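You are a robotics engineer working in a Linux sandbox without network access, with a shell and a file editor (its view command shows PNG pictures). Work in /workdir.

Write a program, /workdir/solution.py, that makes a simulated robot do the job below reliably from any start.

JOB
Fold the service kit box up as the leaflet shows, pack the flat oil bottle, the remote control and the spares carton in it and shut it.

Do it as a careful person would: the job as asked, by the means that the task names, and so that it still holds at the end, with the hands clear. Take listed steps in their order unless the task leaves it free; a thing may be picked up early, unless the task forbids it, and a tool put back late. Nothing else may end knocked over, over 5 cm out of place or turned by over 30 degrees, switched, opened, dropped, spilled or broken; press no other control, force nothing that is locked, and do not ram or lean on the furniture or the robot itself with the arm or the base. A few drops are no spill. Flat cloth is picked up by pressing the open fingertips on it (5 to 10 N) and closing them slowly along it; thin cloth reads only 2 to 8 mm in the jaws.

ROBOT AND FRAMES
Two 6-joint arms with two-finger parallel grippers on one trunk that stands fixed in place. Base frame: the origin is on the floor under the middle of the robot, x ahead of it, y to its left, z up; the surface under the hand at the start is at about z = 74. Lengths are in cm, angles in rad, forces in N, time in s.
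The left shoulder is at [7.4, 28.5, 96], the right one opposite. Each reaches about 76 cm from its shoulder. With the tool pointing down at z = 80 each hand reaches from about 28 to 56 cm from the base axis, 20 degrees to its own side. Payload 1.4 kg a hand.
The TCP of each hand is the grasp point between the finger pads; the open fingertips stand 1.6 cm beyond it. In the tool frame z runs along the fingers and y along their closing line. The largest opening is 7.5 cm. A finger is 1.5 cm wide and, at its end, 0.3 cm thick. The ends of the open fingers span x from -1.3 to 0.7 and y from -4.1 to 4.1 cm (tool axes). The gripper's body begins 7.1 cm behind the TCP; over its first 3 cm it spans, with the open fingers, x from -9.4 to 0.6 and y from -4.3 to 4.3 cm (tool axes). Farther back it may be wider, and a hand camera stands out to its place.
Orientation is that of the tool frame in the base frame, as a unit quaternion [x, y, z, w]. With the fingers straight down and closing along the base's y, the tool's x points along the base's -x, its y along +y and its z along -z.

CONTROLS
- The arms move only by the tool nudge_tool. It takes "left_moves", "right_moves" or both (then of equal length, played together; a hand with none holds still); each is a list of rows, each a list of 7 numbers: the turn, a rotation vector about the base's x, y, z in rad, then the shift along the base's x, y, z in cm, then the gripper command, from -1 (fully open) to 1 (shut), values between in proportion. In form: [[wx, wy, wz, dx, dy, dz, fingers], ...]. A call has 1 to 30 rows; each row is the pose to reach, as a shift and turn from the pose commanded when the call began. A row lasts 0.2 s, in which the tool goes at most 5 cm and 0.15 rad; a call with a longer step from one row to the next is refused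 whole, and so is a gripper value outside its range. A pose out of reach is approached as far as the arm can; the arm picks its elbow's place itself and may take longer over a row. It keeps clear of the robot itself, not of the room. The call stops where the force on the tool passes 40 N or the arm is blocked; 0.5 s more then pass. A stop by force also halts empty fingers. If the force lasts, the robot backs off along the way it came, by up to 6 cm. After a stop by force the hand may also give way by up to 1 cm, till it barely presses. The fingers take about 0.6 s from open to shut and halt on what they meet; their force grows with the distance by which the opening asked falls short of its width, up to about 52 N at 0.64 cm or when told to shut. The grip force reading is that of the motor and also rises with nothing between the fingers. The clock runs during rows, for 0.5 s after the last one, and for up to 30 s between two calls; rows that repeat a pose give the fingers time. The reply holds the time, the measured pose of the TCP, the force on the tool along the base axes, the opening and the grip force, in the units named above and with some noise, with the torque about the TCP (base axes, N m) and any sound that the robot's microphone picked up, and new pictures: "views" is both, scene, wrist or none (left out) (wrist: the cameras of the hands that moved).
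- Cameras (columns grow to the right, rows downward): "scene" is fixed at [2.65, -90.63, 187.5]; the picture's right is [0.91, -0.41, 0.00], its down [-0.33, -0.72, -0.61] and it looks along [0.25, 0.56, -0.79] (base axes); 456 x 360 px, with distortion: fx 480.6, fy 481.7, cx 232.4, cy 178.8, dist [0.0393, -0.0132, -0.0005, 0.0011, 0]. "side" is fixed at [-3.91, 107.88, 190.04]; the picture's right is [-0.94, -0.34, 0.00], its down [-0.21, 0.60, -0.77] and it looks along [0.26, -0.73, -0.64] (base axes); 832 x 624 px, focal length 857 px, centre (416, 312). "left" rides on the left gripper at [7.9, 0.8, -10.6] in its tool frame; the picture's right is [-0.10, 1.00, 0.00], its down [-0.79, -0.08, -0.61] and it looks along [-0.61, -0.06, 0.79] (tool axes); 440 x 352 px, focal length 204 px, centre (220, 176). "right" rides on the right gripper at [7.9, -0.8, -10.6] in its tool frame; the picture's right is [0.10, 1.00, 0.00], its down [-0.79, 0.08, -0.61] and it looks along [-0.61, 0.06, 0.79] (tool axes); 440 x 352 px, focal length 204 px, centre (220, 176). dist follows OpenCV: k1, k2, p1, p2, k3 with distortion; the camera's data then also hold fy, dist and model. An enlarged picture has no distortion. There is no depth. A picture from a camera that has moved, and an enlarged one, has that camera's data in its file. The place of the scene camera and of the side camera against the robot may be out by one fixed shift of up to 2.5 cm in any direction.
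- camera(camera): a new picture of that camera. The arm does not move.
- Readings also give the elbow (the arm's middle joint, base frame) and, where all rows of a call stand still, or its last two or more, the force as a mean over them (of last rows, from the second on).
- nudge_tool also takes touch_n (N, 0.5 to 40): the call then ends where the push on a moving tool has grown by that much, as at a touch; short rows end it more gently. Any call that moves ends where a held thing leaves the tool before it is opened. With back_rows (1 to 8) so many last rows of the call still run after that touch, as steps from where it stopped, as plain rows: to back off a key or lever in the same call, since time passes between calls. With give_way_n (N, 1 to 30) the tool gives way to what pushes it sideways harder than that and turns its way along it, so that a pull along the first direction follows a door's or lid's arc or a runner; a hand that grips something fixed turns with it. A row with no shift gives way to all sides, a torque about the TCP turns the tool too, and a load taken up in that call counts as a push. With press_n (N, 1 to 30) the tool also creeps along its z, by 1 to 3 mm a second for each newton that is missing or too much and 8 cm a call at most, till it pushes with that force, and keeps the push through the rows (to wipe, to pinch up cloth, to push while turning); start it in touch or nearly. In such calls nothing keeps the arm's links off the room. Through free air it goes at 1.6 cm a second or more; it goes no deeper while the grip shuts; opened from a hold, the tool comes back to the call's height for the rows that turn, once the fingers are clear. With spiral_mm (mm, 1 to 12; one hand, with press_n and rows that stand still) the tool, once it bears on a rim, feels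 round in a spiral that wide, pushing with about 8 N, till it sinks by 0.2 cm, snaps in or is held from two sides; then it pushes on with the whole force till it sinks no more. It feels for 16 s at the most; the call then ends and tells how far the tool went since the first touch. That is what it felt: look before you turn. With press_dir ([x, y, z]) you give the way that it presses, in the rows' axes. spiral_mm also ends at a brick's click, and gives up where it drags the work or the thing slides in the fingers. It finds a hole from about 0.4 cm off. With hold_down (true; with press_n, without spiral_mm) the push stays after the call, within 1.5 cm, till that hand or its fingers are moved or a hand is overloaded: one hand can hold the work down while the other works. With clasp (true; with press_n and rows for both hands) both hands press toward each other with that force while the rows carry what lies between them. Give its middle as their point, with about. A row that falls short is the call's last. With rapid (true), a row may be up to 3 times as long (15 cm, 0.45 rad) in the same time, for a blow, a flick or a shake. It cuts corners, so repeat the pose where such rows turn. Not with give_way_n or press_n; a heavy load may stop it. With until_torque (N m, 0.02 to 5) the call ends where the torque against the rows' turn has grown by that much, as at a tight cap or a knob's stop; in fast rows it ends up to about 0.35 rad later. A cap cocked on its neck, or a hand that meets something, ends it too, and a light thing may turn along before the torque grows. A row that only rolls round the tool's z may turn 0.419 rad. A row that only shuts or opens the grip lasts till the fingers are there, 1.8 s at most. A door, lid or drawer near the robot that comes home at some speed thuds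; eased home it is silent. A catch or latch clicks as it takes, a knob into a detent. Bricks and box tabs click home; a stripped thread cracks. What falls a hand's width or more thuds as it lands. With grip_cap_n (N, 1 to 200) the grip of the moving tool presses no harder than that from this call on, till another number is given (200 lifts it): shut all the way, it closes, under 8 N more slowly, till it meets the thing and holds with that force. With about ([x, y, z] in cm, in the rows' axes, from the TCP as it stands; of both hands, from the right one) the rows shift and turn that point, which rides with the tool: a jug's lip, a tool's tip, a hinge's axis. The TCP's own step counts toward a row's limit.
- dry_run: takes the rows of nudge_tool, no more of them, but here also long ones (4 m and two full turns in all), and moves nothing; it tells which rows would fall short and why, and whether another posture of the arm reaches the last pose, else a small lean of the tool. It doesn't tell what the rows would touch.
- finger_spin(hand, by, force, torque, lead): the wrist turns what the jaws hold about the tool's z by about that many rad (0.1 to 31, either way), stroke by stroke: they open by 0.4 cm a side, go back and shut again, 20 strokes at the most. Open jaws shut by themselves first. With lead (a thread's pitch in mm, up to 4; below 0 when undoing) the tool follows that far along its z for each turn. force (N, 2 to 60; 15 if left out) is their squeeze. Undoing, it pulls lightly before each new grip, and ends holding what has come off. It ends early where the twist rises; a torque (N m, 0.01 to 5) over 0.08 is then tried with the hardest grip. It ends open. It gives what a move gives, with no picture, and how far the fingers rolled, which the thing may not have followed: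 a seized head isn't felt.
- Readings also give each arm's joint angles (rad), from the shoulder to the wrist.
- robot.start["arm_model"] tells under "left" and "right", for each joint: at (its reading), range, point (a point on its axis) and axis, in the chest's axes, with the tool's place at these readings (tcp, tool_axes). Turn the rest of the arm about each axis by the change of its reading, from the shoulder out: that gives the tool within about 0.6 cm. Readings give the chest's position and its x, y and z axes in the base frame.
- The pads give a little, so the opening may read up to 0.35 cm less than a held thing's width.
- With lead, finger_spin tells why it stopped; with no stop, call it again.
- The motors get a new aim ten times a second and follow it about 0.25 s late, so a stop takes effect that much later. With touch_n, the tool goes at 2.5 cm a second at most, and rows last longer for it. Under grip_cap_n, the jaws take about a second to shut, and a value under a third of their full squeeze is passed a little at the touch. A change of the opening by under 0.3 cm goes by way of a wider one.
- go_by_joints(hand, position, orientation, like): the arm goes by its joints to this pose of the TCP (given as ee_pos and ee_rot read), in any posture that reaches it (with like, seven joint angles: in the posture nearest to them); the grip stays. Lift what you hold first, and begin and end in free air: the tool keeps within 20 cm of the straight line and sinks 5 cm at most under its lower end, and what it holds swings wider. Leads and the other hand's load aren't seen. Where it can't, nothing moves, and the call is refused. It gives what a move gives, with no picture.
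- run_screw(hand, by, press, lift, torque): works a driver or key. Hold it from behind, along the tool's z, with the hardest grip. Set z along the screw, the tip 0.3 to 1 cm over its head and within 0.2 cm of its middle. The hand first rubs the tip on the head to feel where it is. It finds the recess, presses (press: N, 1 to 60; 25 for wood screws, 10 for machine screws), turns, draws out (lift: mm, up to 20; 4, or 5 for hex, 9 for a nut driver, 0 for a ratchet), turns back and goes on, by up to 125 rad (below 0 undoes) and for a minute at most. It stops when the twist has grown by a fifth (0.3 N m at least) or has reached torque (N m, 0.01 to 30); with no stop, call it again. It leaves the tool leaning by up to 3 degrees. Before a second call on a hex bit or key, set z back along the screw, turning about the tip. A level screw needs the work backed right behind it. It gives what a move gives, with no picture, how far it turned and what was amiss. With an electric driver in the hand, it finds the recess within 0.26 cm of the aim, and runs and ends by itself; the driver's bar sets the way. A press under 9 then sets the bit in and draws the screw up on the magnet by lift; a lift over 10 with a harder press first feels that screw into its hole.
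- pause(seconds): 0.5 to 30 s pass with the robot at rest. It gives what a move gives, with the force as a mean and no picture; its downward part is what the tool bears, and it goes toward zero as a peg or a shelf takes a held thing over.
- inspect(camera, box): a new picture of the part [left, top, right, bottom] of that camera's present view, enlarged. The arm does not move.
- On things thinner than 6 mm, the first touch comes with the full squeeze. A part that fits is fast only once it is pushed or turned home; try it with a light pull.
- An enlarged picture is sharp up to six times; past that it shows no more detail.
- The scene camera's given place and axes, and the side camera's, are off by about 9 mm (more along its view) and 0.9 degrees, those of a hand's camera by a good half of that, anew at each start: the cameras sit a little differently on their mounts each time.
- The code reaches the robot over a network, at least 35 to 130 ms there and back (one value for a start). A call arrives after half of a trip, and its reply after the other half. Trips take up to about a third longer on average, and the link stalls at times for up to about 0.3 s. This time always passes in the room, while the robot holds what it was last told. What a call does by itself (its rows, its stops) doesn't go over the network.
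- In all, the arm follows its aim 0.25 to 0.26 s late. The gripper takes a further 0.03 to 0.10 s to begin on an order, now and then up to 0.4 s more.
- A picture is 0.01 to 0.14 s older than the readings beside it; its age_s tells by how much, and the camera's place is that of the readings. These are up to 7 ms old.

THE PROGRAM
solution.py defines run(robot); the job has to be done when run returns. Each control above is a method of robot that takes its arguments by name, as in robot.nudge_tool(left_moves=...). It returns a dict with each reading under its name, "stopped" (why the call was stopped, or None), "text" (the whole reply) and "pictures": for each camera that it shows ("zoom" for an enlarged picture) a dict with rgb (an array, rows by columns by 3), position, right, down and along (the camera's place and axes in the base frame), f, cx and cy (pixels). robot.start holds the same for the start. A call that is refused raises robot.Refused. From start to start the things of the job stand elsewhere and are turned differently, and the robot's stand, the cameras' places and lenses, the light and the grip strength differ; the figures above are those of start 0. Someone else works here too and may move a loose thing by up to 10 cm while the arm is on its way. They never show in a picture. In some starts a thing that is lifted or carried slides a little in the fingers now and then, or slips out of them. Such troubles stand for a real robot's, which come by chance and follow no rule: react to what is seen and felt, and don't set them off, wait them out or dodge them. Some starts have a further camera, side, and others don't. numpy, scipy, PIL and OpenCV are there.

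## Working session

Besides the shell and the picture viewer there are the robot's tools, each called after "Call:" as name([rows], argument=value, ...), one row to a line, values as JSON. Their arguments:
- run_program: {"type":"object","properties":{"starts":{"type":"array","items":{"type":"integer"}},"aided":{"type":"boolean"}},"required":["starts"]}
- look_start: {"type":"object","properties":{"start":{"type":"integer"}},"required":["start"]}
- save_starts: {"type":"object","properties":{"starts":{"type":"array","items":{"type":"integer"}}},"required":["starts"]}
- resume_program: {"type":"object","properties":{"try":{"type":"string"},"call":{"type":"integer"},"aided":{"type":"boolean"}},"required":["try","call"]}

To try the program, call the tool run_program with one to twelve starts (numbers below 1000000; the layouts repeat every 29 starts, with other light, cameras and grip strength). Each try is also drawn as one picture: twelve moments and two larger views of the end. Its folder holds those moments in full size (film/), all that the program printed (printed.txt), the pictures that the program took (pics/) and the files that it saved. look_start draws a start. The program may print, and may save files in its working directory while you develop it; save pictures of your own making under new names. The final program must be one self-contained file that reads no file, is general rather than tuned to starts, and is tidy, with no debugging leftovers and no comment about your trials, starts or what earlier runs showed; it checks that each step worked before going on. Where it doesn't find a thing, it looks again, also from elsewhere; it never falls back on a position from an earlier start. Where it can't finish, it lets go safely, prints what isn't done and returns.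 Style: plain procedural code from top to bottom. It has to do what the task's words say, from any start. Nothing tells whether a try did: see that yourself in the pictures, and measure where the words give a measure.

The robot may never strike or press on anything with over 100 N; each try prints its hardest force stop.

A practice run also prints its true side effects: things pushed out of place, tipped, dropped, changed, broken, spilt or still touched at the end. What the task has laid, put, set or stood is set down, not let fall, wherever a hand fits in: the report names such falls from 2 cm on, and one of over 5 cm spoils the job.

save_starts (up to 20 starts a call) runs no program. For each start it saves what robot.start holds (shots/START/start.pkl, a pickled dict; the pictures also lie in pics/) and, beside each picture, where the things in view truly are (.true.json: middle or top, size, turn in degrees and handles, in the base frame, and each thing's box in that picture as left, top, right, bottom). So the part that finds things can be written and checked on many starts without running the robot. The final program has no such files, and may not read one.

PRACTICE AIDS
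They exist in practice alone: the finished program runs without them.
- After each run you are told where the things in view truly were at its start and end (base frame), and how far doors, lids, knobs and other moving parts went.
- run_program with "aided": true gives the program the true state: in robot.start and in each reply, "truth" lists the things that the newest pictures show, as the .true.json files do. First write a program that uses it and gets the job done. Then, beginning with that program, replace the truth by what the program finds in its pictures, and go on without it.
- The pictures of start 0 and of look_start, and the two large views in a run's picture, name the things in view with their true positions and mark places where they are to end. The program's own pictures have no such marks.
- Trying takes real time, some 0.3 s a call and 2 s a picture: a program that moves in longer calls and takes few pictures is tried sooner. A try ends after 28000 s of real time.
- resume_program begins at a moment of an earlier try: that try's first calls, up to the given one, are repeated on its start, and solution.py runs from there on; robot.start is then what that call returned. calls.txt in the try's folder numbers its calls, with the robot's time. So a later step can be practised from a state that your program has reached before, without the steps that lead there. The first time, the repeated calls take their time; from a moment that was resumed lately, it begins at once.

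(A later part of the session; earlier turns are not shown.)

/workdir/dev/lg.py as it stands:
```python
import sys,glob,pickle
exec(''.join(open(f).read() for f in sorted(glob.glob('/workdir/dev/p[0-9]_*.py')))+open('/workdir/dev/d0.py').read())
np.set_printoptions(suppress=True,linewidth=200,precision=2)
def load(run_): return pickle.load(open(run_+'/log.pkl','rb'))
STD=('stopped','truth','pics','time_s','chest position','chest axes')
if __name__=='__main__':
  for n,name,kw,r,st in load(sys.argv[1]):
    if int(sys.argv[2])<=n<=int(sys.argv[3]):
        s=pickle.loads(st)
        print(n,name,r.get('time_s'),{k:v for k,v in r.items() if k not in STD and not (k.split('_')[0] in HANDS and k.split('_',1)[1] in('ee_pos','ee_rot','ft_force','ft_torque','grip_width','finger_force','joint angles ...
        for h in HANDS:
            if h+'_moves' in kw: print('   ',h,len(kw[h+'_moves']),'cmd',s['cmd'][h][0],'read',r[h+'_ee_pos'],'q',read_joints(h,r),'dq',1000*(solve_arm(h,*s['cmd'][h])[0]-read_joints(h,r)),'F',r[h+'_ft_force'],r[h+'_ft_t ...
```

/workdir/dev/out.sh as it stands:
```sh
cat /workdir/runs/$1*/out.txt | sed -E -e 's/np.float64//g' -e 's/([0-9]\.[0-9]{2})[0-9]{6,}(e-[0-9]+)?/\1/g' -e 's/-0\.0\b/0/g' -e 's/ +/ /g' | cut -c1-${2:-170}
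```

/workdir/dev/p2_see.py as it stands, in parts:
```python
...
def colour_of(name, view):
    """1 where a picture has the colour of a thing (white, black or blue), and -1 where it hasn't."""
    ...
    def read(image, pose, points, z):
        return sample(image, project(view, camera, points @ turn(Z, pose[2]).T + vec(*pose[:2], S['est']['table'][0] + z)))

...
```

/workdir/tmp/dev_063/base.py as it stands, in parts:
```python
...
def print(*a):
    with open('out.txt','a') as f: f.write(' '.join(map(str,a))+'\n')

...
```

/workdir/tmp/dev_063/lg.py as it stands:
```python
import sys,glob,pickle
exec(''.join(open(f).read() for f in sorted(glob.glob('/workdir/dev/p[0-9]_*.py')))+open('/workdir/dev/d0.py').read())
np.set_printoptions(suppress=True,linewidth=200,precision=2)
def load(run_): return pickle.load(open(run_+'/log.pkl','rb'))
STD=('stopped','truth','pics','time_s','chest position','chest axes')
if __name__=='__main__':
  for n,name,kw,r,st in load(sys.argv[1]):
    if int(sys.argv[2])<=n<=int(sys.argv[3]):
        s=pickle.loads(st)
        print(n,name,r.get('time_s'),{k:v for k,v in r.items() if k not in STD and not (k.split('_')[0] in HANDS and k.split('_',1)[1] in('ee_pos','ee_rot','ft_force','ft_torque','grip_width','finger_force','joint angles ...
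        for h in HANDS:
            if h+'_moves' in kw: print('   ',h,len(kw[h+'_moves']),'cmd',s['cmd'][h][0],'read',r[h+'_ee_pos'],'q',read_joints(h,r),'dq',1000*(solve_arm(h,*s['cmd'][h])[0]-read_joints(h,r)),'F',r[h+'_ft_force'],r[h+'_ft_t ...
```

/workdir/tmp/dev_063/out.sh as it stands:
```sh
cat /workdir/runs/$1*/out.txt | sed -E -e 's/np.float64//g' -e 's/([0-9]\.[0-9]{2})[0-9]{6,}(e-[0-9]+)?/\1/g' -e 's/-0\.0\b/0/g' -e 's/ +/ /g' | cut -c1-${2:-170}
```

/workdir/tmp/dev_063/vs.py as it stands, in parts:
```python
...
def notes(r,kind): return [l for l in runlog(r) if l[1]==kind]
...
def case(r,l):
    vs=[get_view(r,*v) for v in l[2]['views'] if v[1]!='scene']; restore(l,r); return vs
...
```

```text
truly, at the end (base frame, cm): service kit box middle [38.3, 10.9, 74.1], turned 176.0 degrees; flat oil bottle middle [44.1, 9.7, 75.3], turned -3.0 degrees; service kit box inside top [38.3, 10.8, 74.3], turned 176.0 degrees; remote control middle [32.5, 11.5, 75.1], turned 174.0 degrees; spares carton middle [38.4, 8.2, 75.3], turned 175.0 degrees; service kit box wall top middle [38.9, 18.7, 79.0], turned to 84.1 degrees (shut 90.0, open 0.0); service kit box front wall middle [38.9, 19.1, 76.6], turned to 89.5 degrees (shut 90.0, open 0.0); service kit box right front ear middle [31.6, 19.3, 76.6], turned to 89.6 degrees (shut 90.0, open 0.0); service kit box inner wall middle [38.8, 18.4, 76.7], turned to 95.4 degrees (shut 90.0, open 0.0); service kit box lid flap middle [38.8, 18.0, 76.4], turned to 86.2 degrees (shut 90.0, open 0.0); red lead middle [31.0, 51.7, 74.3]; service kit box left front ear middle [46.1, 18.2, 76.6], turned to 89.6 degrees (shut 90.0, open 0.0); service kit box lid middle [38.2, 10.3, 78.6], turned to 93.3 degrees (shut 90.0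, open 0.0); service kit box right lid wing middle [28.9, 11.3, 76.8], turned to 100.3 degrees (shut 90.0, open 0.0); service kit box right side middle [28.1, 11.7, 76.6], turned to 89.5 degrees (shut 90.0, open 0.0); brown lead middle [40.0, 61.2, 74.3]
truly, parts that move: service kit box right side turns from 90 (shut) to 0 (open) degrees: 0 at the start, 0 to 145.2 on the way, 89.5 at the end; service kit box right back ear turns from 90 (shut) to 0 (open) degrees: 0 at the start, -25.4 to 154.2 on the way, 89.5 at the end; service kit box lid flap turns from 90 (shut) to 0 (open) degrees: 0 at the start, 0 to 131.3 on the way, 86.2 at the end; service kit box lid turns from 90 (shut) to 0 (open) degrees: 0 at the start, -0.3 to 93.3 on the way, 93.3 at the end; service kit box right lid wing turns from 90 (shut) to 0 (open) degrees: 0 at the start, 0 to 167.8 on the way, 100.3 at the end; service kit box right front ear turns from 90 (shut) to 0 (open) degrees: -0 at the start, -25.4 to 146.3 on the way, 89.6 at the end; service kit box back wall turns from 90 (shut) to 0 (open) degrees: -0 at the start, -0.2 to 90.5 on the way, 89 at the end; service kit box left lid wing turns from 90 (shut) to 0 (open) degrees: 0 at the start, 0 to 162.3 on the way, 96.7 at the end
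The box is folded, packed and shut.

start 2: the program ran to its end; ended at 185 s after 73 calls; force stops 0; side effects: none; picture: runs/065_start2/film.png
truly, at the start (base frame, cm): service kit box middle [40.8, -7.7, 74.1], turned -23.0 degrees; flat oil bottle middle [50.7, -31.5, 75.0], turned -105.0 degrees; service kit box inside top [40.9, -7.6, 74.3], turned -23.0 degrees; remote control middle [65.4, -14.6, 74.8], turned 118.0 degrees; spares carton middle [32.8, 39.2, 75.0], turned -15.0 degrees; service kit box wall top middle [35.7, -20.0, 74.1], turned to 0.0 degrees (shut 90.0, open 0.0); service kit box front wall middle [36.8, -17.5, 74.1], turned to 0.0 degrees (shut 90.0, open 0.0); service kit box inner wall middle [34.7, -22.5, 74.1], turned to 0.0 degrees (shut 90.0, open 0.0); service kit box left front ear middle [25.1, -12.8, 74.1], turned to 0.0 degrees (shut 90.0, open 0.0); service kit box right front ear middle [48.3, -22.5, 74.1], turned to 0.0 degrees (shut 90.0, open 0.0); service kit box left side middle [29.2, -2.9, 74.1], turned to 0.0 degrees (shut 90.0, open 0.0); service kit box right side middle [52.4, -12.6, 74.1], turned to 0.0 degrees (shut 90.0, open 0.0); service kit box left back ear middle [33.3, 6.8, 74.1], turned to 0.0 degrees (shut 90.0, open 0.0); service kit box left lid wing middle [38.3, 16.0, 74.1], turned to 0.0 degrees (shut 90.0, open 0.0); service kit box back wall middle [44.9, 2.0, 74.1], turned to -0.0 degrees (shut 90.0, open 0.0); service kit box right back ear middle [56.5, -2.9, 74.1], turned to 0.0 degrees (shut 90.0, open 0.0)
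truly, at the end (base frame, cm): service kit box middle [38.2, -8.4, 74.1], turned -8.0 degrees; flat oil bottle middle [50.7, -31.5, 75.0], turned -105.0 degrees; service kit box inside top [38.3, -8.2, 74.3], turned -8.0 degrees; remote control middle [65.4, -14.6, 74.8], turned 118.0 degrees; spares carton middle [32.8, 39.2, 75.0], turned -15.0 degrees; service kit box inner wall middle [36.0, -24.3, 74.2], turned to -0.0 degrees (shut 90.0, open 0.0); service kit box wall top middle [36.4, -21.6, 74.2], turned to -0.0 degrees (shut 90.0, open 0.0); service kit box lid flap middle [42.4, 21.5, 74.2], turned to 0.3 degrees (shut 90.0, open 0.0); service kit box front wall middle [36.8, -18.9, 74.2], turned to 0.0 degrees (shut 90.0, open 0.0); service kit box right front ear middle [49.2, -20.8, 74.2], turned to 0.0 degrees (shut 90.0, open 0.0); service kit box lid middle [41.1, 12.0, 74.1], turned to -0.0 degrees (shut 90.0, open 0.0); service kit box left lid wing middle [29.7, 13.9, 74.2], turned to 0.2 degrees (shut 90.0, open 0.0); service kit box left front ear middle [24.3, -17.3, 74.2], turned to 0.0 degrees (shut 90.0, open 0.0); service kit box right lid wing middle [52.6, 10.7, 74.2], turned to 0.3 degrees (shut 90.0, open 0.0); service kit box right side middle [50.7, -10.2, 74.2], turned to 0.2 degrees (shut 90.0, open 0.0); service kit box back wall middle [39.7, 2.1, 74.1], turned to 0.0 degrees (shut 90.0, open 0.0)
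truly, parts that move: service kit box wall top turns from 90 (shut) to 0 (open) degrees: 0 at the start, 0 to 0 on the way, -0 at the end; service kit box front wall turns from 90 (shut) to 0 (open) degrees: 0 at the start, 0 to 0.1 on the way, 0 at the end; service kit box inner wall turns from 90 (shut) to 0 (open) degrees: 0 at the start, 0 to 0 on the way, -0 at the end; service kit box left front ear turns from 90 (shut) to 0 (open) degrees: 0 at the start, 0 to 0 on the way, 0 at the end; service kit box right front ear turns from 90 (shut) to 0 (open) degrees: 0 at the start, 0 to 0 on the way, 0 at the end; service kit box left side turns from 90 (shut) to 0 (open) degrees: 0 at the start, 0 to 0.2 on the way, 0.2 at the end; service kit box right side turns from 90 (shut) to 0 (open) degrees: 0 at the start, 0 to 0.2 on the way, 0.2 at the end; service kit box left back ear turns from 90 (shut) to 0 (open) degrees: 0 at the start, 0 to 0.2 on the way, 0.2 at the end
Stopped because slide did not work. Not done: folding the box, packing it, shutting it.

start 3: the program ran to its end; ended at 2048 s after 838 calls; force stops 0; side effects: none; picture: runs/065_start3/film.png
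truly, at the start (base frame, cm): service kit box middle [46.6, -1.6, 74.1], turned 11.0 degrees; flat oil bottle middle [39.4, -27.7, 75.0], turned 108.0 degrees; service kit box inside top [46.6, -1.5, 74.3], turned 11.0 degrees; remote control middle [56.3, -26.2, 74.8], turned -169.0 degrees; spares carton middle [48.0, 41.8, 75.0], turned 125.0 degrees; service kit box left back ear middle [32.3, 6.3, 74.1], turned to 0.0 degrees (shut 90.0, open 0.0); service kit box left lid wing middle [31.4, 16.8, 74.1], turned to 0.0 degrees (shut 90.0, open 0.0); service kit box back wall middle [44.7, 8.8, 74.1], turned to -0.0 degrees (shut 90.0, open 0.0); service kit box lid middle [42.8, 18.6, 74.1], turned to 0.0 degrees (shut 90.0, open 0.0); service kit box left side middle [34.3, -4.0, 74.1], turned to 0.0 degrees (shut 90.0, open 0.0); service kit box lid flap middle [41.0, 28.1, 74.1], turned to 0.0 degrees (shut 90.0, open 0.0); service kit box right lid wing middle [54.1, 21.1, 74.1], turned to 0.0 degrees (shut 90.0, open 0.0); service kit box right back ear middle [57.0, 11.1, 74.1], turned to 0.0 degrees (shut 90.0, open 0.0); service kit box left front ear middle [36.3, -14.5, 74.1], turned to -0.0 degrees (shut 90.0, open 0.0); service kit box front wall middle [48.6, -12.0, 74.1], turned to -0.0 degrees (shut 90.0, open 0.0); service kit box right side middle [59.0, 0.7, 74.1], turned to 0.0 degrees (shut 90.0, open 0.0)
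truly, at the end (base frame, cm): service kit box middle [37.3, -13.3, 74.1], turned -1.0 degrees; flat oil bottle middle [31.5, -13.6, 75.3], turned 179.0 degrees; service kit box inside top [37.3, -13.1, 74.3], turned -1.0 degrees; remote control middle [43.3, -13.2, 75.1], turned 0.0 degrees; service kit box wall top middle [37.3, -21.2, 79.0], turned to 79.8 degrees (shut 90.0, open 0.0); service kit box front wall middle [37.3, -21.5, 76.6], turned to 89.5 degrees (shut 90.0, open 0.0); service kit box left front ear middle [30.0, -21.1, 76.6], turned to 89.6 degrees (shut 90.0, open 0.0); service kit box inner wall middle [37.3, -20.8, 76.7], turned to 99.2 degrees (shut 90.0, open 0.0); service kit box lid flap middle [37.3, -20.3, 77.0], turned to 87.1 degrees (shut 90.0, open 0.0); service kit box right front ear middle [44.5, -21.2, 76.6], turned to 89.6 degrees (shut 90.0, open 0.0); red lead middle [36.0, 56.7, 74.3]; service kit box lid middle [37.4, -12.6, 78.9], turned to 92.5 degrees (shut 90.0, open 0.0); service kit box left lid wing middle [27.9, -12.8, 77.1], turned to 98.0 degrees (shut 90.0, open 0.0); service kit box left side middle [27.2, -13.2, 76.6], turned to 89.6 degrees (shut 90.0, open 0.0); service kit box right lid wing middle [47.1, -13.0, 77.1], turned to 87.7 degrees (shut 90.0, open 0.0); service kit box right side middle [47.5, -13.4, 76.6], turned to 89.5 degrees (shut 90.0, open 0.0)
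truly, parts that move: service kit box left back ear turns from 90 (shut) to 0 (open) degrees: 0 at the start, -31.1 to 153.9 on the way, 90 at the end; service kit box left lid wing turns from 90 (shut) to 0 (open) degrees: 0 at the start, 0 to 163.7 on the way, 98 at the end; service kit box back wall turns from 90 (shut) to 0 (open) degrees: -0 at the start, -1 to 90.5 on the way, 87.5 at the end; service kit box lid turns from 90 (shut) to 0 (open) degrees: 0 at the start, -0.3 to 92.5 on the way, 92.5 at the end; service kit box left side turns from 90 (shut) to 0 (open) degrees: 0 at the start, 0 to 147.5 on the way, 89.6 at the end; service kit box lid flap turns from 90 (shut) to 0 (open) degrees: 0 at the start, 0 to 117.5 on the way, 87.1 at the end; service kit box right lid wing turns from 90 (shut) to 0 (open) degrees: 0 at the start, 0 to 146.8 on the way, 87.7 at the end; service kit box right back ear turns from 90 (shut) to 0 (open) degrees: 0 at the start, -28.8 to 152.1 on the way, 89.4 at the end
Trying again, because the remote control is not where it was.
Trying again, because the left hand lost its touch.
Trying again, because the left hand lost its touch.
The box is folded, packed and shut.

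start 6: the program ran to its end; ended at 1490 s after 590 calls; force stops 2, the hardest at 40 N; side effects: none; picture: runs/065_start6/film.png
truly, at the start (base frame, cm): service kit box middle [48.4, -14.9, 74.1], turned -3.0 degrees; flat oil bottle middle [48.4, -36.0, 75.1], turned 0.0 degrees; service kit box inside top [48.4, -14.8, 74.3], turned -3.0 degrees; remote control middle [58.5, -37.7, 74.8], turned -82.0 degrees; spares carton middle [30.1, 27.9, 75.0], turned -66.0 degrees; service kit box left front ear middle [35.4, -25.1, 74.1], turned to 0.0 degrees (shut 90.0, open 0.0); service kit box left back ear middle [36.4, -3.8, 74.1], turned to 0.0 degrees (shut 90.0, open 0.0); service kit box left lid wing middle [37.9, 6.5, 74.1], turned to 0.0 degrees (shut 90.0, open 0.0); service kit box left side middle [35.9, -14.3, 74.1], turned to 0.0 degrees (shut 90.0, open 0.0); service kit box front wall middle [47.9, -25.5, 74.1], turned to -0.0 degrees (shut 90.0, open 0.0); service kit box wall top middle [47.8, -28.2, 74.1], turned to -0.0 degrees (shut 90.0, open 0.0); service kit box inner wall middle [47.6, -30.9, 74.1], turned to -0.0 degrees (shut 90.0, open 0.0); service kit box lid middle [49.4, 5.7, 74.1], turned to -0.0 degrees (shut 90.0, open 0.0); service kit box back wall middle [48.9, -4.4, 74.1], turned to -0.0 degrees (shut 90.0, open 0.0); service kit box lid flap middle [49.9, 15.3, 74.1], turned to 0.0 degrees (shut 90.0, open 0.0); service kit box right front ear middle [60.4, -26.3, 74.1], turned to 0.0 degrees (shut 90.0, open 0.0)
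truly, at the end (base frame, cm): service kit box middle [38.6, -10.9, 74.1], turned 0.0 degrees; flat oil bottle middle [32.5, -11.7, 75.3], turned 180.0 degrees; service kit box inside top [38.6, -10.7, 74.3], turned 0.0 degrees; remote control middle [44.3, -11.2, 75.1], turned -2.0 degrees; red lead middle [31.0, 46.7, 74.3]; service kit box wall top middle [38.6, -18.7, 79.0], turned to 79.4 degrees (shut 90.0, open 0.0); service kit box left front ear middle [31.3, -18.7, 76.6], turned to 89.6 degrees (shut 90.0, open 0.0); service kit box front wall middle [38.6, -19.1, 76.6], turned to 89.5 degrees (shut 90.0, open 0.0); service kit box inner wall middle [38.6, -18.3, 76.7], turned to 99.6 degrees (shut 90.0, open 0.0); service kit box lid flap middle [38.6, -17.9, 76.7], turned to 86.2 degrees (shut 90.0, open 0.0); service kit box right front ear middle [45.8, -18.8, 76.6], turned to 89.6 degrees (shut 90.0, open 0.0); brown lead middle [40.0, 56.2, 74.3]; red plug middle [33.4, 57.3, 74.6], turned 0.0 degrees; red plug middle [28.6, 57.3, 74.6], turned 0.0 degrees; service kit box lid middle [38.6, -10.2, 78.8], turned to 93.5 degrees (shut 90.0, open 0.0); service kit box left side middle [28.5, -10.8, 76.6], turned to 89.4 degrees (shut 90.0, open 0.0)
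truly, parts that move: service kit box left front ear turns from 90 (shut) to 0 (open) degrees: 0 at the start, -28.3 to 153.1 on the way, 89.6 at the end; service kit box left back ear turns from 90 (shut) to 0 (open) degrees: 0 at the start, -28.3 to 151.7 on the way, 89.6 at the end; service kit box left lid wing turns from 90 (shut) to 0 (open) degrees: 0 at the start, 0 to 160.7 on the way, 95.6 at the end; service kit box left side turns from 90 (shut) to 0 (open) degrees: 0 at the start, 0 to 146.8 on the way, 89.4 at the end; service kit box front wall turns from 90 (shut) to 0 (open) degrees: -0 at the start, -0.2 to 90.6 on the way, 89.5 at the end; service kit box wall top turns from 90 (shut) to 0 (open) degrees: -0 at the start, -0.1 to 98.1 on the way, 79.4 at the end; service kit box inner wall turns from 90 (shut) to 0 (open) degrees: -0 at the start, -1.4 to 111.5 on the way, 99.6 at the end; service kit box lid turns from 90 (shut) to 0 (open) degrees: -0 at the start, -0.5 to 93.5 on the way, 93.5 at the end
Trying again, because the left hand lost its touch.
The box is folded, packed and shut.

start 8: the program ran to its end; ended at 1550 s after 602 calls; force stops 1, the hardest at 40 N; side effects: none; picture: runs/065_start8/film.png
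truly, at the start (base frame, cm): service kit box middle [46.2, -12.2, 74.1], turned 16.0 degrees; flat oil bottle middle [32.3, -36.2, 75.0], turned -27.0 degrees; service kit box inside top [46.2, -12.0, 74.3], turned 16.0 degrees; remote control middle [57.0, -36.5, 74.8], turned 95.0 degrees; spares carton middle [37.7, 32.2, 75.0], turned -124.0 degrees; service kit box left front ear middle [37.0, -25.9, 74.1], turned to -0.0 degrees (shut 90.0, open 0.0); service kit box left lid wing middle [29.5, 4.9, 74.1], turned to 0.0 degrees (shut 90.0, open 0.0); service kit box left back ear middle [31.3, -5.4, 74.1], turned to 0.0 degrees (shut 90.0, open 0.0); service kit box left side middle [34.1, -15.6, 74.1], turned to 0.0 degrees (shut 90.0, open 0.0); service kit box lid middle [40.7, 7.7, 74.1], turned to 0.0 degrees (shut 90.0, open 0.0); service kit box front wall middle [49.1, -22.4, 74.1], turned to -0.0 degrees (shut 90.0, open 0.0); service kit box wall top middle [49.8, -25.0, 74.1], turned to -0.0 degrees (shut 90.0, open 0.0); service kit box back wall middle [43.4, -2.0, 74.1], turned to -0.0 degrees (shut 90.0, open 0.0); service kit box inner wall middle [50.5, -27.6, 74.1], turned to -0.0 degrees (shut 90.0, open 0.0); service kit box lid flap middle [38.1, 16.9, 74.1], turned to 0.0 degrees (shut 90.0, open 0.0); service kit box right lid wing middle [51.7, 11.1, 74.1], turned to 0.0 degrees (shut 90.0, open 0.0)
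truly, at the end (base frame, cm): service kit box middle [37.4, -7.3, 74.2], turned -4.0 degrees; flat oil bottle middle [32.3, -36.2, 75.0], turned -27.0 degrees; service kit box inside top [37.4, -7.2, 74.3], turned -4.0 degrees; remote control middle [57.0, -36.5, 74.8], turned 95.0 degrees; spares carton middle [37.7, 32.2, 75.0], turned -124.0 degrees; service kit box wall top middle [36.8, -15.2, 79.0], turned to 80.6 degrees (shut 90.0, open 0.0); service kit box front wall middle [36.8, -15.5, 76.6], turned to 89.5 degrees (shut 90.0, open 0.0); service kit box lid flap middle [39.4, 22.8, 74.2], turned to 0.3 degrees (shut 90.0, open 0.0); service kit box inner wall middle [36.8, -14.8, 76.7], turned to 98.4 degrees (shut 90.0, open 0.0); service kit box left front ear middle [29.6, -14.7, 76.6], turned to 89.6 degrees (shut 90.0, open 0.0); service kit box right front ear middle [44.0, -15.7, 76.6], turned to 89.6 degrees (shut 90.0, open 0.0); service kit box lid middle [38.8, 13.2, 74.1], turned to 0.1 degrees (shut 90.0, open 0.0); service kit box right lid wing middle [48.6, 12.9, 76.0], turned to 85.8 degrees (shut 90.0, open 0.0); service kit box left lid wing middle [27.9, 14.3, 75.5], turned to 48.1 degrees (shut 90.0, open 0.0); service kit box left side middle [27.2, -6.6, 76.6], turned to 89.8 degrees (shut 90.0, open 0.0); service kit box right side middle [47.5, -8.0, 76.6], turned to 89.5 degrees (shut 90.0, open 0.0)
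truly, parts that move: service kit box left front ear turns from 90 (shut) to 0 (open) degrees: -0 at the start, -28.8 to 150.5 on the way, 89.6 at the end; service kit box left lid wing turns from 90 (shut) to 0 (open) degrees: 0 at the start, 0 to 86.2 on the way, 48.1 at the end; service kit box left back ear turns from 90 (shut) to 0 (open) degrees: 0 at the start, -28.8 to 151.5 on the way, 88.6 at the end; service kit box left side turns from 90 (shut) to 0 (open) degrees: 0 at the start, 0 to 146.9 on the way, 89.8 at the end; service kit box lid turns from 90 (shut) to 0 (open) degrees: 0 at the start, -0.3 to 0.5 on the way, 0.1 at the end; service kit box front wall turns from 90 (shut) to 0 (open) degrees: -0 at the start, -0.2 to 90.7 on the way, 89.5 at the end; service kit box wall top turns from 90 (shut) to 0 (open) degrees: -0 at the start, -0 to 98.3 on the way, 80.6 at the end; service kit box back wall turns from 90 (shut) to 0 (open) degrees: -0 at the start, -0.9 to 0.9 on the way, -0.1 at the end
Trying again, because the left hand lost its touch.
Stopped because fold panel wing- did not work. Not done: folding the box, packing it, shutting it.

start 10: the program ran to its end; ended at 1743 s after 709 calls; force stops 2, the hardest at 40 N; side effects: none; picture: runs/065_start10/film.png
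truly, at the start (base frame, cm): service kit box middle [45.5, -19.4, 74.1], turned -30.0 degrees; flat oil bottle middle [43.0, -46.3, 75.0], turned 85.0 degrees; service kit box inside top [45.6, -19.3, 74.3], turned -30.0 degrees; remote control middle [64.0, -44.0, 74.8], turned 3.0 degrees; spares carton middle [52.6, 27.1, 75.0], turned -137.0 degrees; service kit box left back ear middle [39.9, -4.0, 74.1], turned to 0.0 degrees (shut 90.0, open 0.0); service kit box left side middle [34.7, -13.1, 74.1], turned to 0.0 degrees (shut 90.0, open 0.0); service kit box inner wall middle [37.5, -33.3, 74.1], turned to -0.0 degrees (shut 90.0, open 0.0); service kit box wall top middle [38.9, -30.9, 74.1], turned to -0.0 degrees (shut 90.0, open 0.0); service kit box front wall middle [40.2, -28.6, 74.1], turned to -0.0 degrees (shut 90.0, open 0.0); service kit box left front ear middle [29.3, -22.4, 74.1], turned to -0.0 degrees (shut 90.0, open 0.0); service kit box left lid wing middle [46.0, 4.5, 74.1], turned to 0.0 degrees (shut 90.0, open 0.0); service kit box right front ear middle [51.0, -35.0, 74.1], turned to -0.0 degrees (shut 90.0, open 0.0); service kit box back wall middle [50.8, -10.3, 74.1], turned to -0.0 degrees (shut 90.0, open 0.0); service kit box lid middle [55.9, -1.5, 74.1], turned to 0.0 degrees (shut 90.0, open 0.0); service kit box right side middle [56.4, -25.7, 74.1], turned to 0.0 degrees (shut 90.0, open 0.0)
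truly, at the end (base frame, cm): service kit box middle [40.6, -8.3, 74.1], turned 2.0 degrees; flat oil bottle middle [34.5, -9.4, 75.3], turned -179.0 degrees; service kit box inside top [40.6, -8.1, 74.3], turned 2.0 degrees; remote control middle [46.3, -7.9, 75.1], turned -179.0 degrees; spares carton middle [40.4, -4.2, 75.3], turned -178.0 degrees; red lead middle [36.0, 36.7, 74.3]; red plug middle [33.6, 47.3, 74.6], turned 0.0 degrees; red plug middle [38.4, 47.3, 74.6], turned 0.0 degrees; service kit box wall top middle [40.9, -16.2, 79.0], turned to 79.2 degrees (shut 90.0, open 0.0); brown lead middle [45.0, 46.2, 74.3]; service kit box left front ear middle [33.6, -16.4, 76.6], turned to 89.6 degrees (shut 90.0, open 0.0); service kit box front wall middle [40.9, -16.5, 76.6], turned to 89.5 degrees (shut 90.0, open 0.0); service kit box inner wall middle [40.9, -15.8, 76.7], turned to 99.8 degrees (shut 90.0, open 0.0); service kit box lid flap middle [40.8, -15.3, 76.7], turned to 86.1 degrees (shut 90.0, open 0.0); service kit box right front ear middle [48.1, -15.9, 76.6], turned to 89.6 degrees (shut 90.0, open 0.0); brown plug middle [42.6, 56.8, 74.6], turned 0.0 degrees
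truly, parts that move: service kit box left back ear turns from 90 (shut) to 0 (open) degrees: 0 at the start, -33.7 to 152.3 on the way, 89.4 at the end; service kit box left side turns from 90 (shut) to 0 (open) degrees: 0 at the start, 0 to 148.3 on the way, 89.4 at the end; service kit box inner wall turns from 90 (shut) to 0 (open) degrees: -0 at the start, -1 to 111.9 on the way, 99.8 at the end; service kit box wall top turns from 90 (shut) to 0 (open) degrees: -0 at the start, -0.1 to 97.8 on the way, 79.2 at the end; service kit box front wall turns from 90 (shut) to 0 (open) degrees: -0 at the start, -0.2 to 90.6 on the way, 89.5 at the end; service kit box left front ear turns from 90 (shut) to 0 (open) degrees: -0 at the start, -33.8 to 150.4 on the way, 89.6 at the end; service kit box left lid wing turns from 90 (shut) to 0 (open) degrees: 0 at the start, 0 to 158.1 on the way, 92.9 at the end; service kit box right front ear turns from 90 (shut) to 0 (open) degrees: -0 at the start, -27.2 to 149.2 on the way, 89.6 at the end
Trying again, because the right hand lost its touch.
The box is folded, packed and shut.

start 12: the program ran to its end; ended at 1051 s after 420 calls; force stops 1, the hardest at 40 N; side effects: none; picture: runs/065_start12/film.png
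truly, at the start (base frame, cm): service kit box middle [39.0, -18.0, 74.1], turned -34.0 degrees; flat oil bottle middle [25.2, -40.1, 75.0], turned 148.0 degrees; service kit box inside top [39.1, -17.9, 74.3], turned -34.0 degrees; remote control middle [58.5, -38.9, 74.8], turned -55.0 degrees; spares carton middle [56.5, 19.2, 75.0], turned 0.0 degrees; service kit box left back ear middle [34.5, -2.3, 74.1], turned to 0.0 degrees (shut 90.0, open 0.0); service kit box left side middle [28.6, -11.0, 74.1], turned to 0.0 degrees (shut 90.0, open 0.0); service kit box left lid wing middle [41.2, 5.8, 74.1], turned to 0.0 degrees (shut 90.0, open 0.0); service kit box inner wall middle [30.0, -31.3, 74.1], turned to -0.0 degrees (shut 90.0, open 0.0); service kit box back wall middle [44.9, -9.3, 74.1], turned to -0.0 degrees (shut 90.0, open 0.0); service kit box left front ear middle [22.5, -19.9, 74.1], turned to -0.0 degrees (shut 90.0, open 0.0); service kit box wall top middle [31.5, -29.1, 74.1], turned to -0.0 degrees (shut 90.0, open 0.0); service kit box front wall middle [33.0, -26.8, 74.1], turned to -0.0 degrees (shut 90.0, open 0.0); service kit box lid middle [50.5, -1.0, 74.1], turned to 0.0 degrees (shut 90.0, open 0.0); service kit box right front ear middle [43.3, -34.0, 74.1], turned to -0.0 degrees (shut 90.0, open 0.0); service kit box lid flap middle [55.9, 7.0, 74.1], turned to 0.0 degrees (shut 90.0, open 0.0)
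truly, at the end (base frame, cm): service kit box middle [38.1, -8.4, 74.2], turned 2.0 degrees; flat oil bottle middle [25.2, -40.1, 75.0], turned 148.0 degrees; service kit box inside top [38.1, -8.3, 74.3], turned 2.0 degrees; remote control middle [58.5, -38.9, 74.8], turned -55.0 degrees; spares carton middle [56.5, 19.2, 75.0], turned 0.0 degrees; service kit box lid flap middle [37.2, 21.8, 74.2], turned to 0.2 degrees (shut 90.0, open 0.0); service kit box inner wall middle [38.5, -24.3, 74.8], turned to 3.8 degrees (shut 90.0, open 0.0); service kit box wall top middle [38.5, -21.7, 74.2], turned to 10.5 degrees (shut 90.0, open 0.0); service kit box right front ear middle [45.8, -16.3, 76.8], turned to 83.6 degrees (shut 90.0, open 0.0); service kit box lid middle [37.5, 12.2, 74.1], turned to -0.0 degrees (shut 90.0, open 0.0); service kit box front wall middle [38.4, -19.0, 74.2], turned to -0.2 degrees (shut 90.0, open 0.0); service kit box left front ear middle [31.0, -16.5, 76.6], turned to 89.3 degrees (shut 90.0, open 0.0); service kit box right lid wing middle [49.0, 12.8, 74.2], turned to 0.3 degrees (shut 90.0, open 0.0); service kit box left lid wing middle [25.9, 12.2, 74.2], turned to 0.6 degrees (shut 90.0, open 0.0); service kit box right side middle [48.4, -8.1, 76.6], turned to 85.2 degrees (shut 90.0, open 0.0); service kit box back wall middle [37.8, 2.1, 74.1], turned to 0.0 degrees (shut 90.0, open 0.0)
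truly, parts that move: service kit box left back ear turns from 90 (shut) to 0 (open) degrees: 0 at the start, -33.6 to 154.7 on the way, 90.1 at the end; service kit box left side turns from 90 (shut) to 0 (open) degrees: 0 at the start, 0 to 148 on the way, 88.4 at the end; service kit box left lid wing turns from 90 (shut) to 0 (open) degrees: 0 at the start, 0 to 0.9 on the way, 0.6 at the end; service kit box inner wall turns from 90 (shut) to 0 (open) degrees: -0 at the start, -0.6 to 16.9 on the way, 3.8 at the end; service kit box back wall turns from 90 (shut) to 0 (open) degrees: -0 at the start, -0.1 to 0.2 on the way, 0 at the end; service kit box left front ear turns from 90 (shut) to 0 (open) degrees: -0 at the start, -33.6 to 153 on the way, 89.3 at the end; service kit box wall top turns from 90 (shut) to 0 (open) degrees: -0 at the start, -0 to 29.8 on the way, 10.5 at the end; service kit box front wall turns from 90 (shut) to 0 (open) degrees: -0 at the start, -0.3 to 0.1 on the way, -0.2 at the end
Trying again, because the right hand lost its touch.
Stopped because fold panel front did not work. Not done: folding the box, packing it, shutting it.
```

```bash
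cd /workdir; sh dev/out.sh 065_start2/ 210 2>/dev/null | head -5; sed -i 's#runs/$1\*/#runs/$1/#' dev/out.sh; echo; sh dev/out.sh 065_start2 190 | head -70
```

```text
[4] blank True [41.27 -7.69 -0.4 ] [40.8 -7.7 -0.4]
[16] layout 2 gauge [-0.22 -0.48 -0.02] [74.09] agree [0.91 0.8 0.9 0.9 0.88 0.92 0.79 0.91 0.94 0.82]
[16] item oil bottle [ 50.18 -32.47 1.27] err [ 0.13 -0.32 -0.02] 
[16] item remote control [ 64.35 -14.05 2.03] err [-0.7 1.47 -0.01] 
[16] item spares carton [33.4 39.2 2.85] err [-0.02 0.34 -0.01] 
[18] SEEN t=66 [0.95 0.95] [40.7 -8.24 -0.42] err [ 0.12 -0.06 -0. ] 
[18] place [38. -9. -0.] edge 24.0 far 59.0
[18] slide left (0, 21, 0.2, -0.25)
[18] slide right (0, -2, 0, 0.25)
[22] L -2.5,20.6,0.3 miss 0.4,0.2,0.1 tilt 12,-14 w 0.0 42N f -4,-1,-8 F 5,1,7 box [40.2, -7.9, 74.1] -21.0 t0
[22] R -0.2,-2.3,0.3 miss -0.2,-0.5,0.1 tilt -12,8 w 0.0 42N f -2,-4,-8 F 2,3,7 
[23] L -5.1,20.0,0.3 miss 0.5,0.1,0.1 tilt 12,-15 w 0.0 42N f -4,-1,-8 F 5,1,8 box [39.4, -8.1, 74.1] -18.0 t0
[23] R -0.3,-2.6,0.3 miss -0.6,-0.7,0.1 tilt -13,7 w 0.0 43N f -2,-3,-8 F 2,3,8 
[24] L -7.5,19.1,0.3 miss 0.2,0.1,0.1 tilt 12,-15 w 0.0 42N f -5,-2,-8 F 6,2,7 box [38.9, -8.2, 74.1] -16.0 t0
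[24] R -0.5,-2.8,0.3 miss -0.7,-0.7,0.1 tilt -13,7 w 0.0 42N f -1,-2,-8 F 3,4,7 
[25] L -9.9,18.0,0.3 miss 0.0,0.1,0.1 tilt 11,-15 w 0.0 42N f -5,-2,-8 F 6,3,7 box [38.6, -8.2, 74.1] -15.0 t0
[25] R -0.6,-3.0,0.3 miss -0.7,-0.6,0.0 tilt -13,7 w 0.0 42N f -1,-1,-8 F 1,2,7 
[26] L -10.3,17.7,0.3 miss 0.0,0.1,0.1 tilt 11,-15 w 0.0 42N f -4,-3,-8 F 4,3,8 
[26] R -1.0,-3.3,0.3 miss -0.4,-0.2,0.1 tilt -12,8 w 0.0 42N f -1,-0,-8 F 2,2,7 
[27] L -10.6,17.4,0.3 miss -0.1,0.1,0.1 tilt 10,-15 w 0.0 43N f -4,-3,-8 F 4,4,7 box [38.6, -8.3, 74.1] -15.0 t0
[27] R -1.4,-3.6,0.3 miss -0.1,0.0,0.1 tilt -12,9 w 0.0 43N f -1,-0,-8 F 1,1,8 
[30] SEEN t=94 [0.91 0.95] [38.34 -8.7 -0.28] err [-0.03 0.04 -0. ] 
[30] slide left (0, 21, 0, -0.25)
[30] slide right (0, -2, 0, 0.25)
[34] L -2.2,20.8,0.3 miss 0.7,-0.1,0 tilt -1,-14 w 0.0 42N f -4,-0,-8 F 6,0,8 box [38.5, -8.3, 74.1] -14.0 t0
[34] R 0.1,-2.1,0.3 miss -0.2,-0.1,0.1 tilt -10,10 w 0.0 43N f 3,-2,-8 F -5,2,9 
[35] L -4.4,20.4,0.3 miss 0.3,0.1,0.1 tilt -2,-14 w 0.0 42N f -5,-1,-8 F 5,1,7 box [38.5, -8.3, 74.1] -13.0 t0
[35] R 0.3,-2.1,0.3 miss -0.4,-0.2,0.0 tilt -11,9 w 0.0 42N f 3,-1,-8 F -6,0,8 
[36] L -5.9,19.9,0.3 miss 0.2,0.1,0.0 tilt -3,-14 w 0.0 42N f -5,-1,-8 F 5,2,8 box [38.4, -8.3, 74.1] -13.0 t0
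[36] R 0.4,-2.2,0.3 miss -0.4,-0.1,0.1 tilt -11,9 w 0.0 42N f 2,-1,-8 F -3,0,10 
[37] L -6.0,19.8,0.3 miss 0.2,0.2,0 tilt -3,-14 w 0.0 42N f -2,-2,-8 F 3,2,8 
[37] R 0.3,-2.3,0.3 miss -0.3,0.0,0.1 tilt -11,10 w 0.0 42N f -0,-1,-8 F 1,3,10 
[40] SEEN t=115 [0.91 0.95] [38.11 -8.69 -0.24] err [-0.06 0.04 -0. ] 
[40] slide left (0, 21, 0, -0.25)
[40] slide right (0, -2, 0, 0.25)
[44] L -1.9,20.8,0.3 miss 1.1,0.1,0 tilt -1,-14 w 0.0 42N f -4,-0,-8 F 7,-0,8 box [38.4, -8.3, 74.1] -12.0 t0
[44] R 0.2,-2.1,0.3 miss -0.2,-0.3,0.0 tilt -11,9 w 0.0 43N f 3,-1,-8 F -6,0,10 
[45] L -3.8,20.5,0.3 miss -0.2,0.1,0.0 tilt -4,-14 w 0.0 42N f -5,-1,-8 F 6,-1,7 box [38.3, -8.3, 74.1] -11.0 t0
[45] R 0.3,-2.1,0.3 miss -0.3,-0.2,0.0 tilt -11,10 w 0.0 42N f 4,-1,-8 F -5,1,8 
[46] L -5.0,20.2,0.3 miss -0.2,0.1,0.0 tilt -4,-14 w 0.0 42N f -5,-1,-8 F 5,1,7 
[46] R 0.5,-2.2,0.3 miss -0.3,-0.1,0.0 tilt -11,10 w 0.0 42N f 3,-1,-8 F -6,0,8 
[47] L -5.0,20.1,0.3 miss -0.2,0.1,-0.1 tilt -4,-14 w 0.0 42N f -1,-2,-8 F -1,3,6 
[47] R 0.4,-2.3,0.3 miss -0.2,0.1,0.1 tilt -11,10 w 0.0 42N f 1,-1,-8 F 0,3,10 
[50] SEEN t=137 [0.91 0.94] [38.01 -8.67 -0.21] err [-0.06 0.06 -0. ] 
[50] slide left (0, 21, 0, -0.25)
[50] slide right (0, -2, 0, 0.25)
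[54] L -2.2,20.8,0.3 miss 0.9,0.0,0.0 tilt -2,-14 w 0.0 42N f -4,-0,-8 F 6,1,6 
[54] R 0.2,-2.1,0.3 miss -0.2,-0.2,0.1 tilt -10,10 w 0.0 42N f 4,-2,-8 F -5,0,7 
[55] L -4.3,20.3,0.3 miss 0.3,0.1,0.0 tilt -3,-14 w 0.0 42N f -5,-1,-8 F 5,1,7 box [38.3, -8.4, 74.1] -9.0 t0
[55] R 0.5,-2.2,0.3 miss -0.3,-0.2,0.1 tilt -10,10 w 0.0 42N f 4,-1,-8 F -5,1,6 
[56] L -4.3,20.2,0.3 miss 0.1,0.1,-0.1 tilt -3,-13 w 0.0 42N f -1,-2,-8 F -1,3,6 
[56] R 0.5,-2.3,0.3 miss -0.2,0.0,0.1 tilt -10,10 w 0.0 42N f 1,-2,-8 F 1,3,11 
[59] SEEN t=158 [0.92 0.93] [38.09 -8.78 -0.17] err [0.02 0.06 0. ] 
[59] slide left (0, 21, 0, -0.25)
[59] slide right (0, -2, 0, 0.25)
[63] L -1.8,20.8,0.3 miss 0.6,0.0,0 tilt -3,-14 w 0.0 42N f -4,-0,-8 F 5,0,7 
[63] R 0.2,-2.1,0.3 miss -0.2,-0.3,0.1 tilt -10,10 w 0.0 42N f 3,-1,-8 F -5,1,9 
[64] L -3.7,20.5,0.3 miss 0.5,0.1,0 tilt -3,-14 w 0.0 41N f -5,-1,-8 F 5,1,7 box [38.3, -8.4, 74.1] -8.0 t0
[64] R 0.3,-2.1,0.3 miss -0.3,-0.2,0.0 tilt -10,11 w 0.0 42N f 3,-1,-8 F -5,2,8 
[65] L -3.7,20.5,0.3 miss 0.5,0.1,0 tilt -3,-13 w 0.0 42N f -1,-2,-8 F 2,3,7 
[65] R 0.3,-2.2,0.3 miss -0.1,0.0,0.1 tilt -10,11 w 0.0 42N f 0,-1,-8 F 2,2,9 
[66] L -3.7,20.5,0.3 miss 0.4,0.1,0 tilt -4,-13 w 0.0 42N f -2,-2,-8 F 1,3,6 
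[66] R 0.3,-2.2,0.3 miss -0.1,0.0,0.1 tilt -10,11 w 0.0 42N f 0,-1,-8 F 1,2,10 
[69] SEEN t=180 [0.91 0.95] [38.01 -8.84 -0.16] err [ 0.04 -0.01 -0. ] 
[69] STOPPED slide did not work
[73] END 184.7
```

```bash
cd /workdir; sed -i 's#runs/$1\*/#runs/$1/#' dev/out.sh; sh dev/out.sh 065_start13 190 | grep -E "item|draw|carry|TROUBLE|layout|place" | cut -c1-150; sh dev/out.sh 065_start4 190 | grep -E "item|draw|carry|TROUBLE|layout|place" | tail -28 | cut -c1-150
```

```text
[16] layout 13 gauge [0.35 0.28 0.01] [74.] agree [0.94 0.83 0.89 0.95 0.93 0.59 0.56 0.69 0.52 0.58]
[16] item oil bottle [ 47.64 -35.77 1. ] err [-0.19 -0.2 -0.01] 
[16] item remote control [ 70.55 -23.2 0.92] err [-0.8 1.67 0.02] 
[16] item spares carton [63.85 31.1 2.49] err [-0.45 0.63 0.04] 
[18] place [40.5 -7. 0. ] edge 28.5 far 70.5
[383] TROUBLE the left hand lost its touch
[513] carry oil bottle right (1, -1, 0, 0)
[515] item oil bottle [ 47.19 -36.12 1. ] err [-0.64 -0.55 -0.01] 
[516] item oil bottle [ 47.59 -36.07 1. ] err [-0.24 -0.5 -0.01] 
[529] item oil bottle [34.22 -7.65 0.05] err [-0.29 0.42 0.04] 
[531] draw remote control right (0.5, 1.57, 0)
[533] item remote control [ 70.85 -25.2 0.96] err [-0.5 -0.33 0.06] 
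[534] item remote control [ 70.9 -25.4 0.91] err [-0.45 -0.53 0.01] 
[535] item remote control [ 71.35 -25.4 1.05] err [-0. -0.53 0.15] 
[541] item remote control [ 71.55 -24.95 1. ] err [17.19 1.36 0.08] WRONG
[543] draw remote control right (0.5, 1.57, 0)
[545] item remote control None true [ 54.36 -26.31 0.92] NONE
[545] TROUBLE the remote control is not where it was
[553] item remote control None true [ 54.36 -26.31 0.92] NONE
[556] item remote control [ 53.6 -26.8 0.91] err [-0.76 -0.49 -0.01] 
[558] carry remote control right (1, -1, 0, 0)
[560] item remote control [ 54.15 -26.75 0.89] err [-0.21 -0.44 -0.03] 
[561] item remote control None true [ 54.36 -26.31 0.92] NONE
[561] TROUBLE the remote control is not where it was
[568] item remote control None true [ 54.36 -26.31 0.92] NONE
[571] item remote control [ 53.8 -26.9 0.92] err [-0.56 -0.59 0.01] 
[573] carry remote control right (1, -1, 0, 0)
[575] item remote control None true [ 54.36 -26.31 0.92] NONE
[575] TROUBLE the remote control is not where it was
[582] item remote control None true [ 54.36 -26.31 0.92] NONE
[585] item remote control [ 53.75 -26.8 0.9 ] err [-0.61 -0.49 -0.02] 
[587] carry remote control right (1, -1, 0, 0)
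[589] item remote control None true [ 54.36 -26.31 0.92] NONE
[589] TROUBLE the remote control is not where it was
[31] item oil bottle [ 39.55 -42.15 0. ] err [-0.72 -0.8 0.02] 
[511] TROUBLE the two hands cannot reach the work together
[561] carry oil bottle right (1, -1, 0, 0)
[564] item oil bottle [ 39.45 -42.15 0. ] err [-0.82 -0.8 0.02] 
[565] item oil bottle [ 39.7 -42.4 0. ] err [-0.57 -1.05 0.02] 
[570] TROUBLE the oil bottle slipped out of the fingers
[580] item oil bottle None true [ 40.07 -41.45 0.11] NONE
[583] item oil bottle [ 39.84 -42.36 0.1 ] err [-0.23 -0.91 -0.01] 
[585] carry oil bottle right (1, -1, 0, 0)
[588] item oil bottle [ 39.37 -42.11 0.11] err [-0.7 -0.66 0.01] 
[589] item oil bottle [ 39.66 -42.26 0.09] err [-0.41 -0.81 -0.02] 
[603] item oil bottle [ 37.19 -12.1 0.02] err [-0.43 0.45 0.02] 
[605] draw remote control right (0.7, 1.57, 0.3)
[608] item remote control [ 76.1 -19.85 1.76] err [-0.63 -0.37 0.01] 
[609] item remote control [ 76.3 -19.9 1.75] err [-0.43 -0.42 -0. ] 
[617] item remote control [ 76.75 -20.15 1.75] err [18.8 8.56 0.14] WRONG
[619] draw remote control right (0.8, 1.57, 0.3)
[622] item remote control None true [ 57.95 -28.71 -1.53] NONE
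[622] TROUBLE the remote control is not where it was
[630] item remote control [ 57.8 -29.15 1.65] err [-0.15 -0.44 0.04] 
[632] carry remote control right (1, -1, -0.3, 0)
[634] item remote control [ 57.65 -29.45 1.58] err [-0.3 -0.74 -0.02] 
[635] item remote control [ 57.9 -29.3 1.58] err [-0.05 -0.59 -0.02] 
[648] item remote control [ 49.25 -11.8 -0.02] err [-0.27 0.43 -0.03] 
[650] carry spares carton left (1, 1, -0.45, 0)
[652] item spares carton [49.3 40.6 2.8] err [-0.03 0.53 -0.01] 
[653] item spares carton [49.5 40.7 2.8] err [ 0.17 0.63 -0.01] 
[665] item spares carton [43.5 -9.35 0.04] err [-0.11 -0.81 0.05] 
```

```bash
cd /workdir; cat dev/mont.py; cat > tmp/v1.py <<'EOF'
exec(open('/workdir/dev/vs.py').read())
r='065_start13'
ims=[]
for l in notes(r,'find_item'):
    if l[0] in (560,561,575,553,568):
        for v in case(r,l):
            c=colour_of(l[2]['name'],v)
            ims+= [v['rgb'][:,:,::-1].copy(), cv2.cvtColor(np.uint8((c+1)*127),cv2.COLOR_GRAY2BGR)]
print(len(ims))
ims=ims[:12]
cv2.imwrite('/workdir/tmp/a.png',np.vstack([np.hstack(ims[i:i+4]) for i in range(0,12,4)]))
EOF
python3 tmp/v1.py
```

```text
import sys,cv2,numpy as np,glob,os
def mont(fs,out='tmp/a.png',cols=3,w=520,gamma=0.75):
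    ims=[]
    for f in fs:
        i=cv2.imread(f) if isinstance(f,str) else f
        i=cv2.resize(i,(w,int(w*0.78)),interpolation=cv2.INTER_AREA if i.shape[1]>w else cv2.INTER_CUBIC)
        i=np.clip((i/255.)**gamma*255,0,255).astype('u1')
        if isinstance(f,str): cv2.putText(i,os.path.basename(f)[:-4],(4,16),0,0.5,(0,255,255),1)
        ims.append(i)
    while len(ims)%cols: ims.append(ims[0]*0)
    cv2.imwrite(out,np.vstack([np.hstack(ims[i:i+cols]) for i in range(0,len(ims),cols)]))
if __name__=='__main__':
    mont(sys.argv[3:],cols=int(sys.argv[1]),w=int(sys.argv[2]))
14
```

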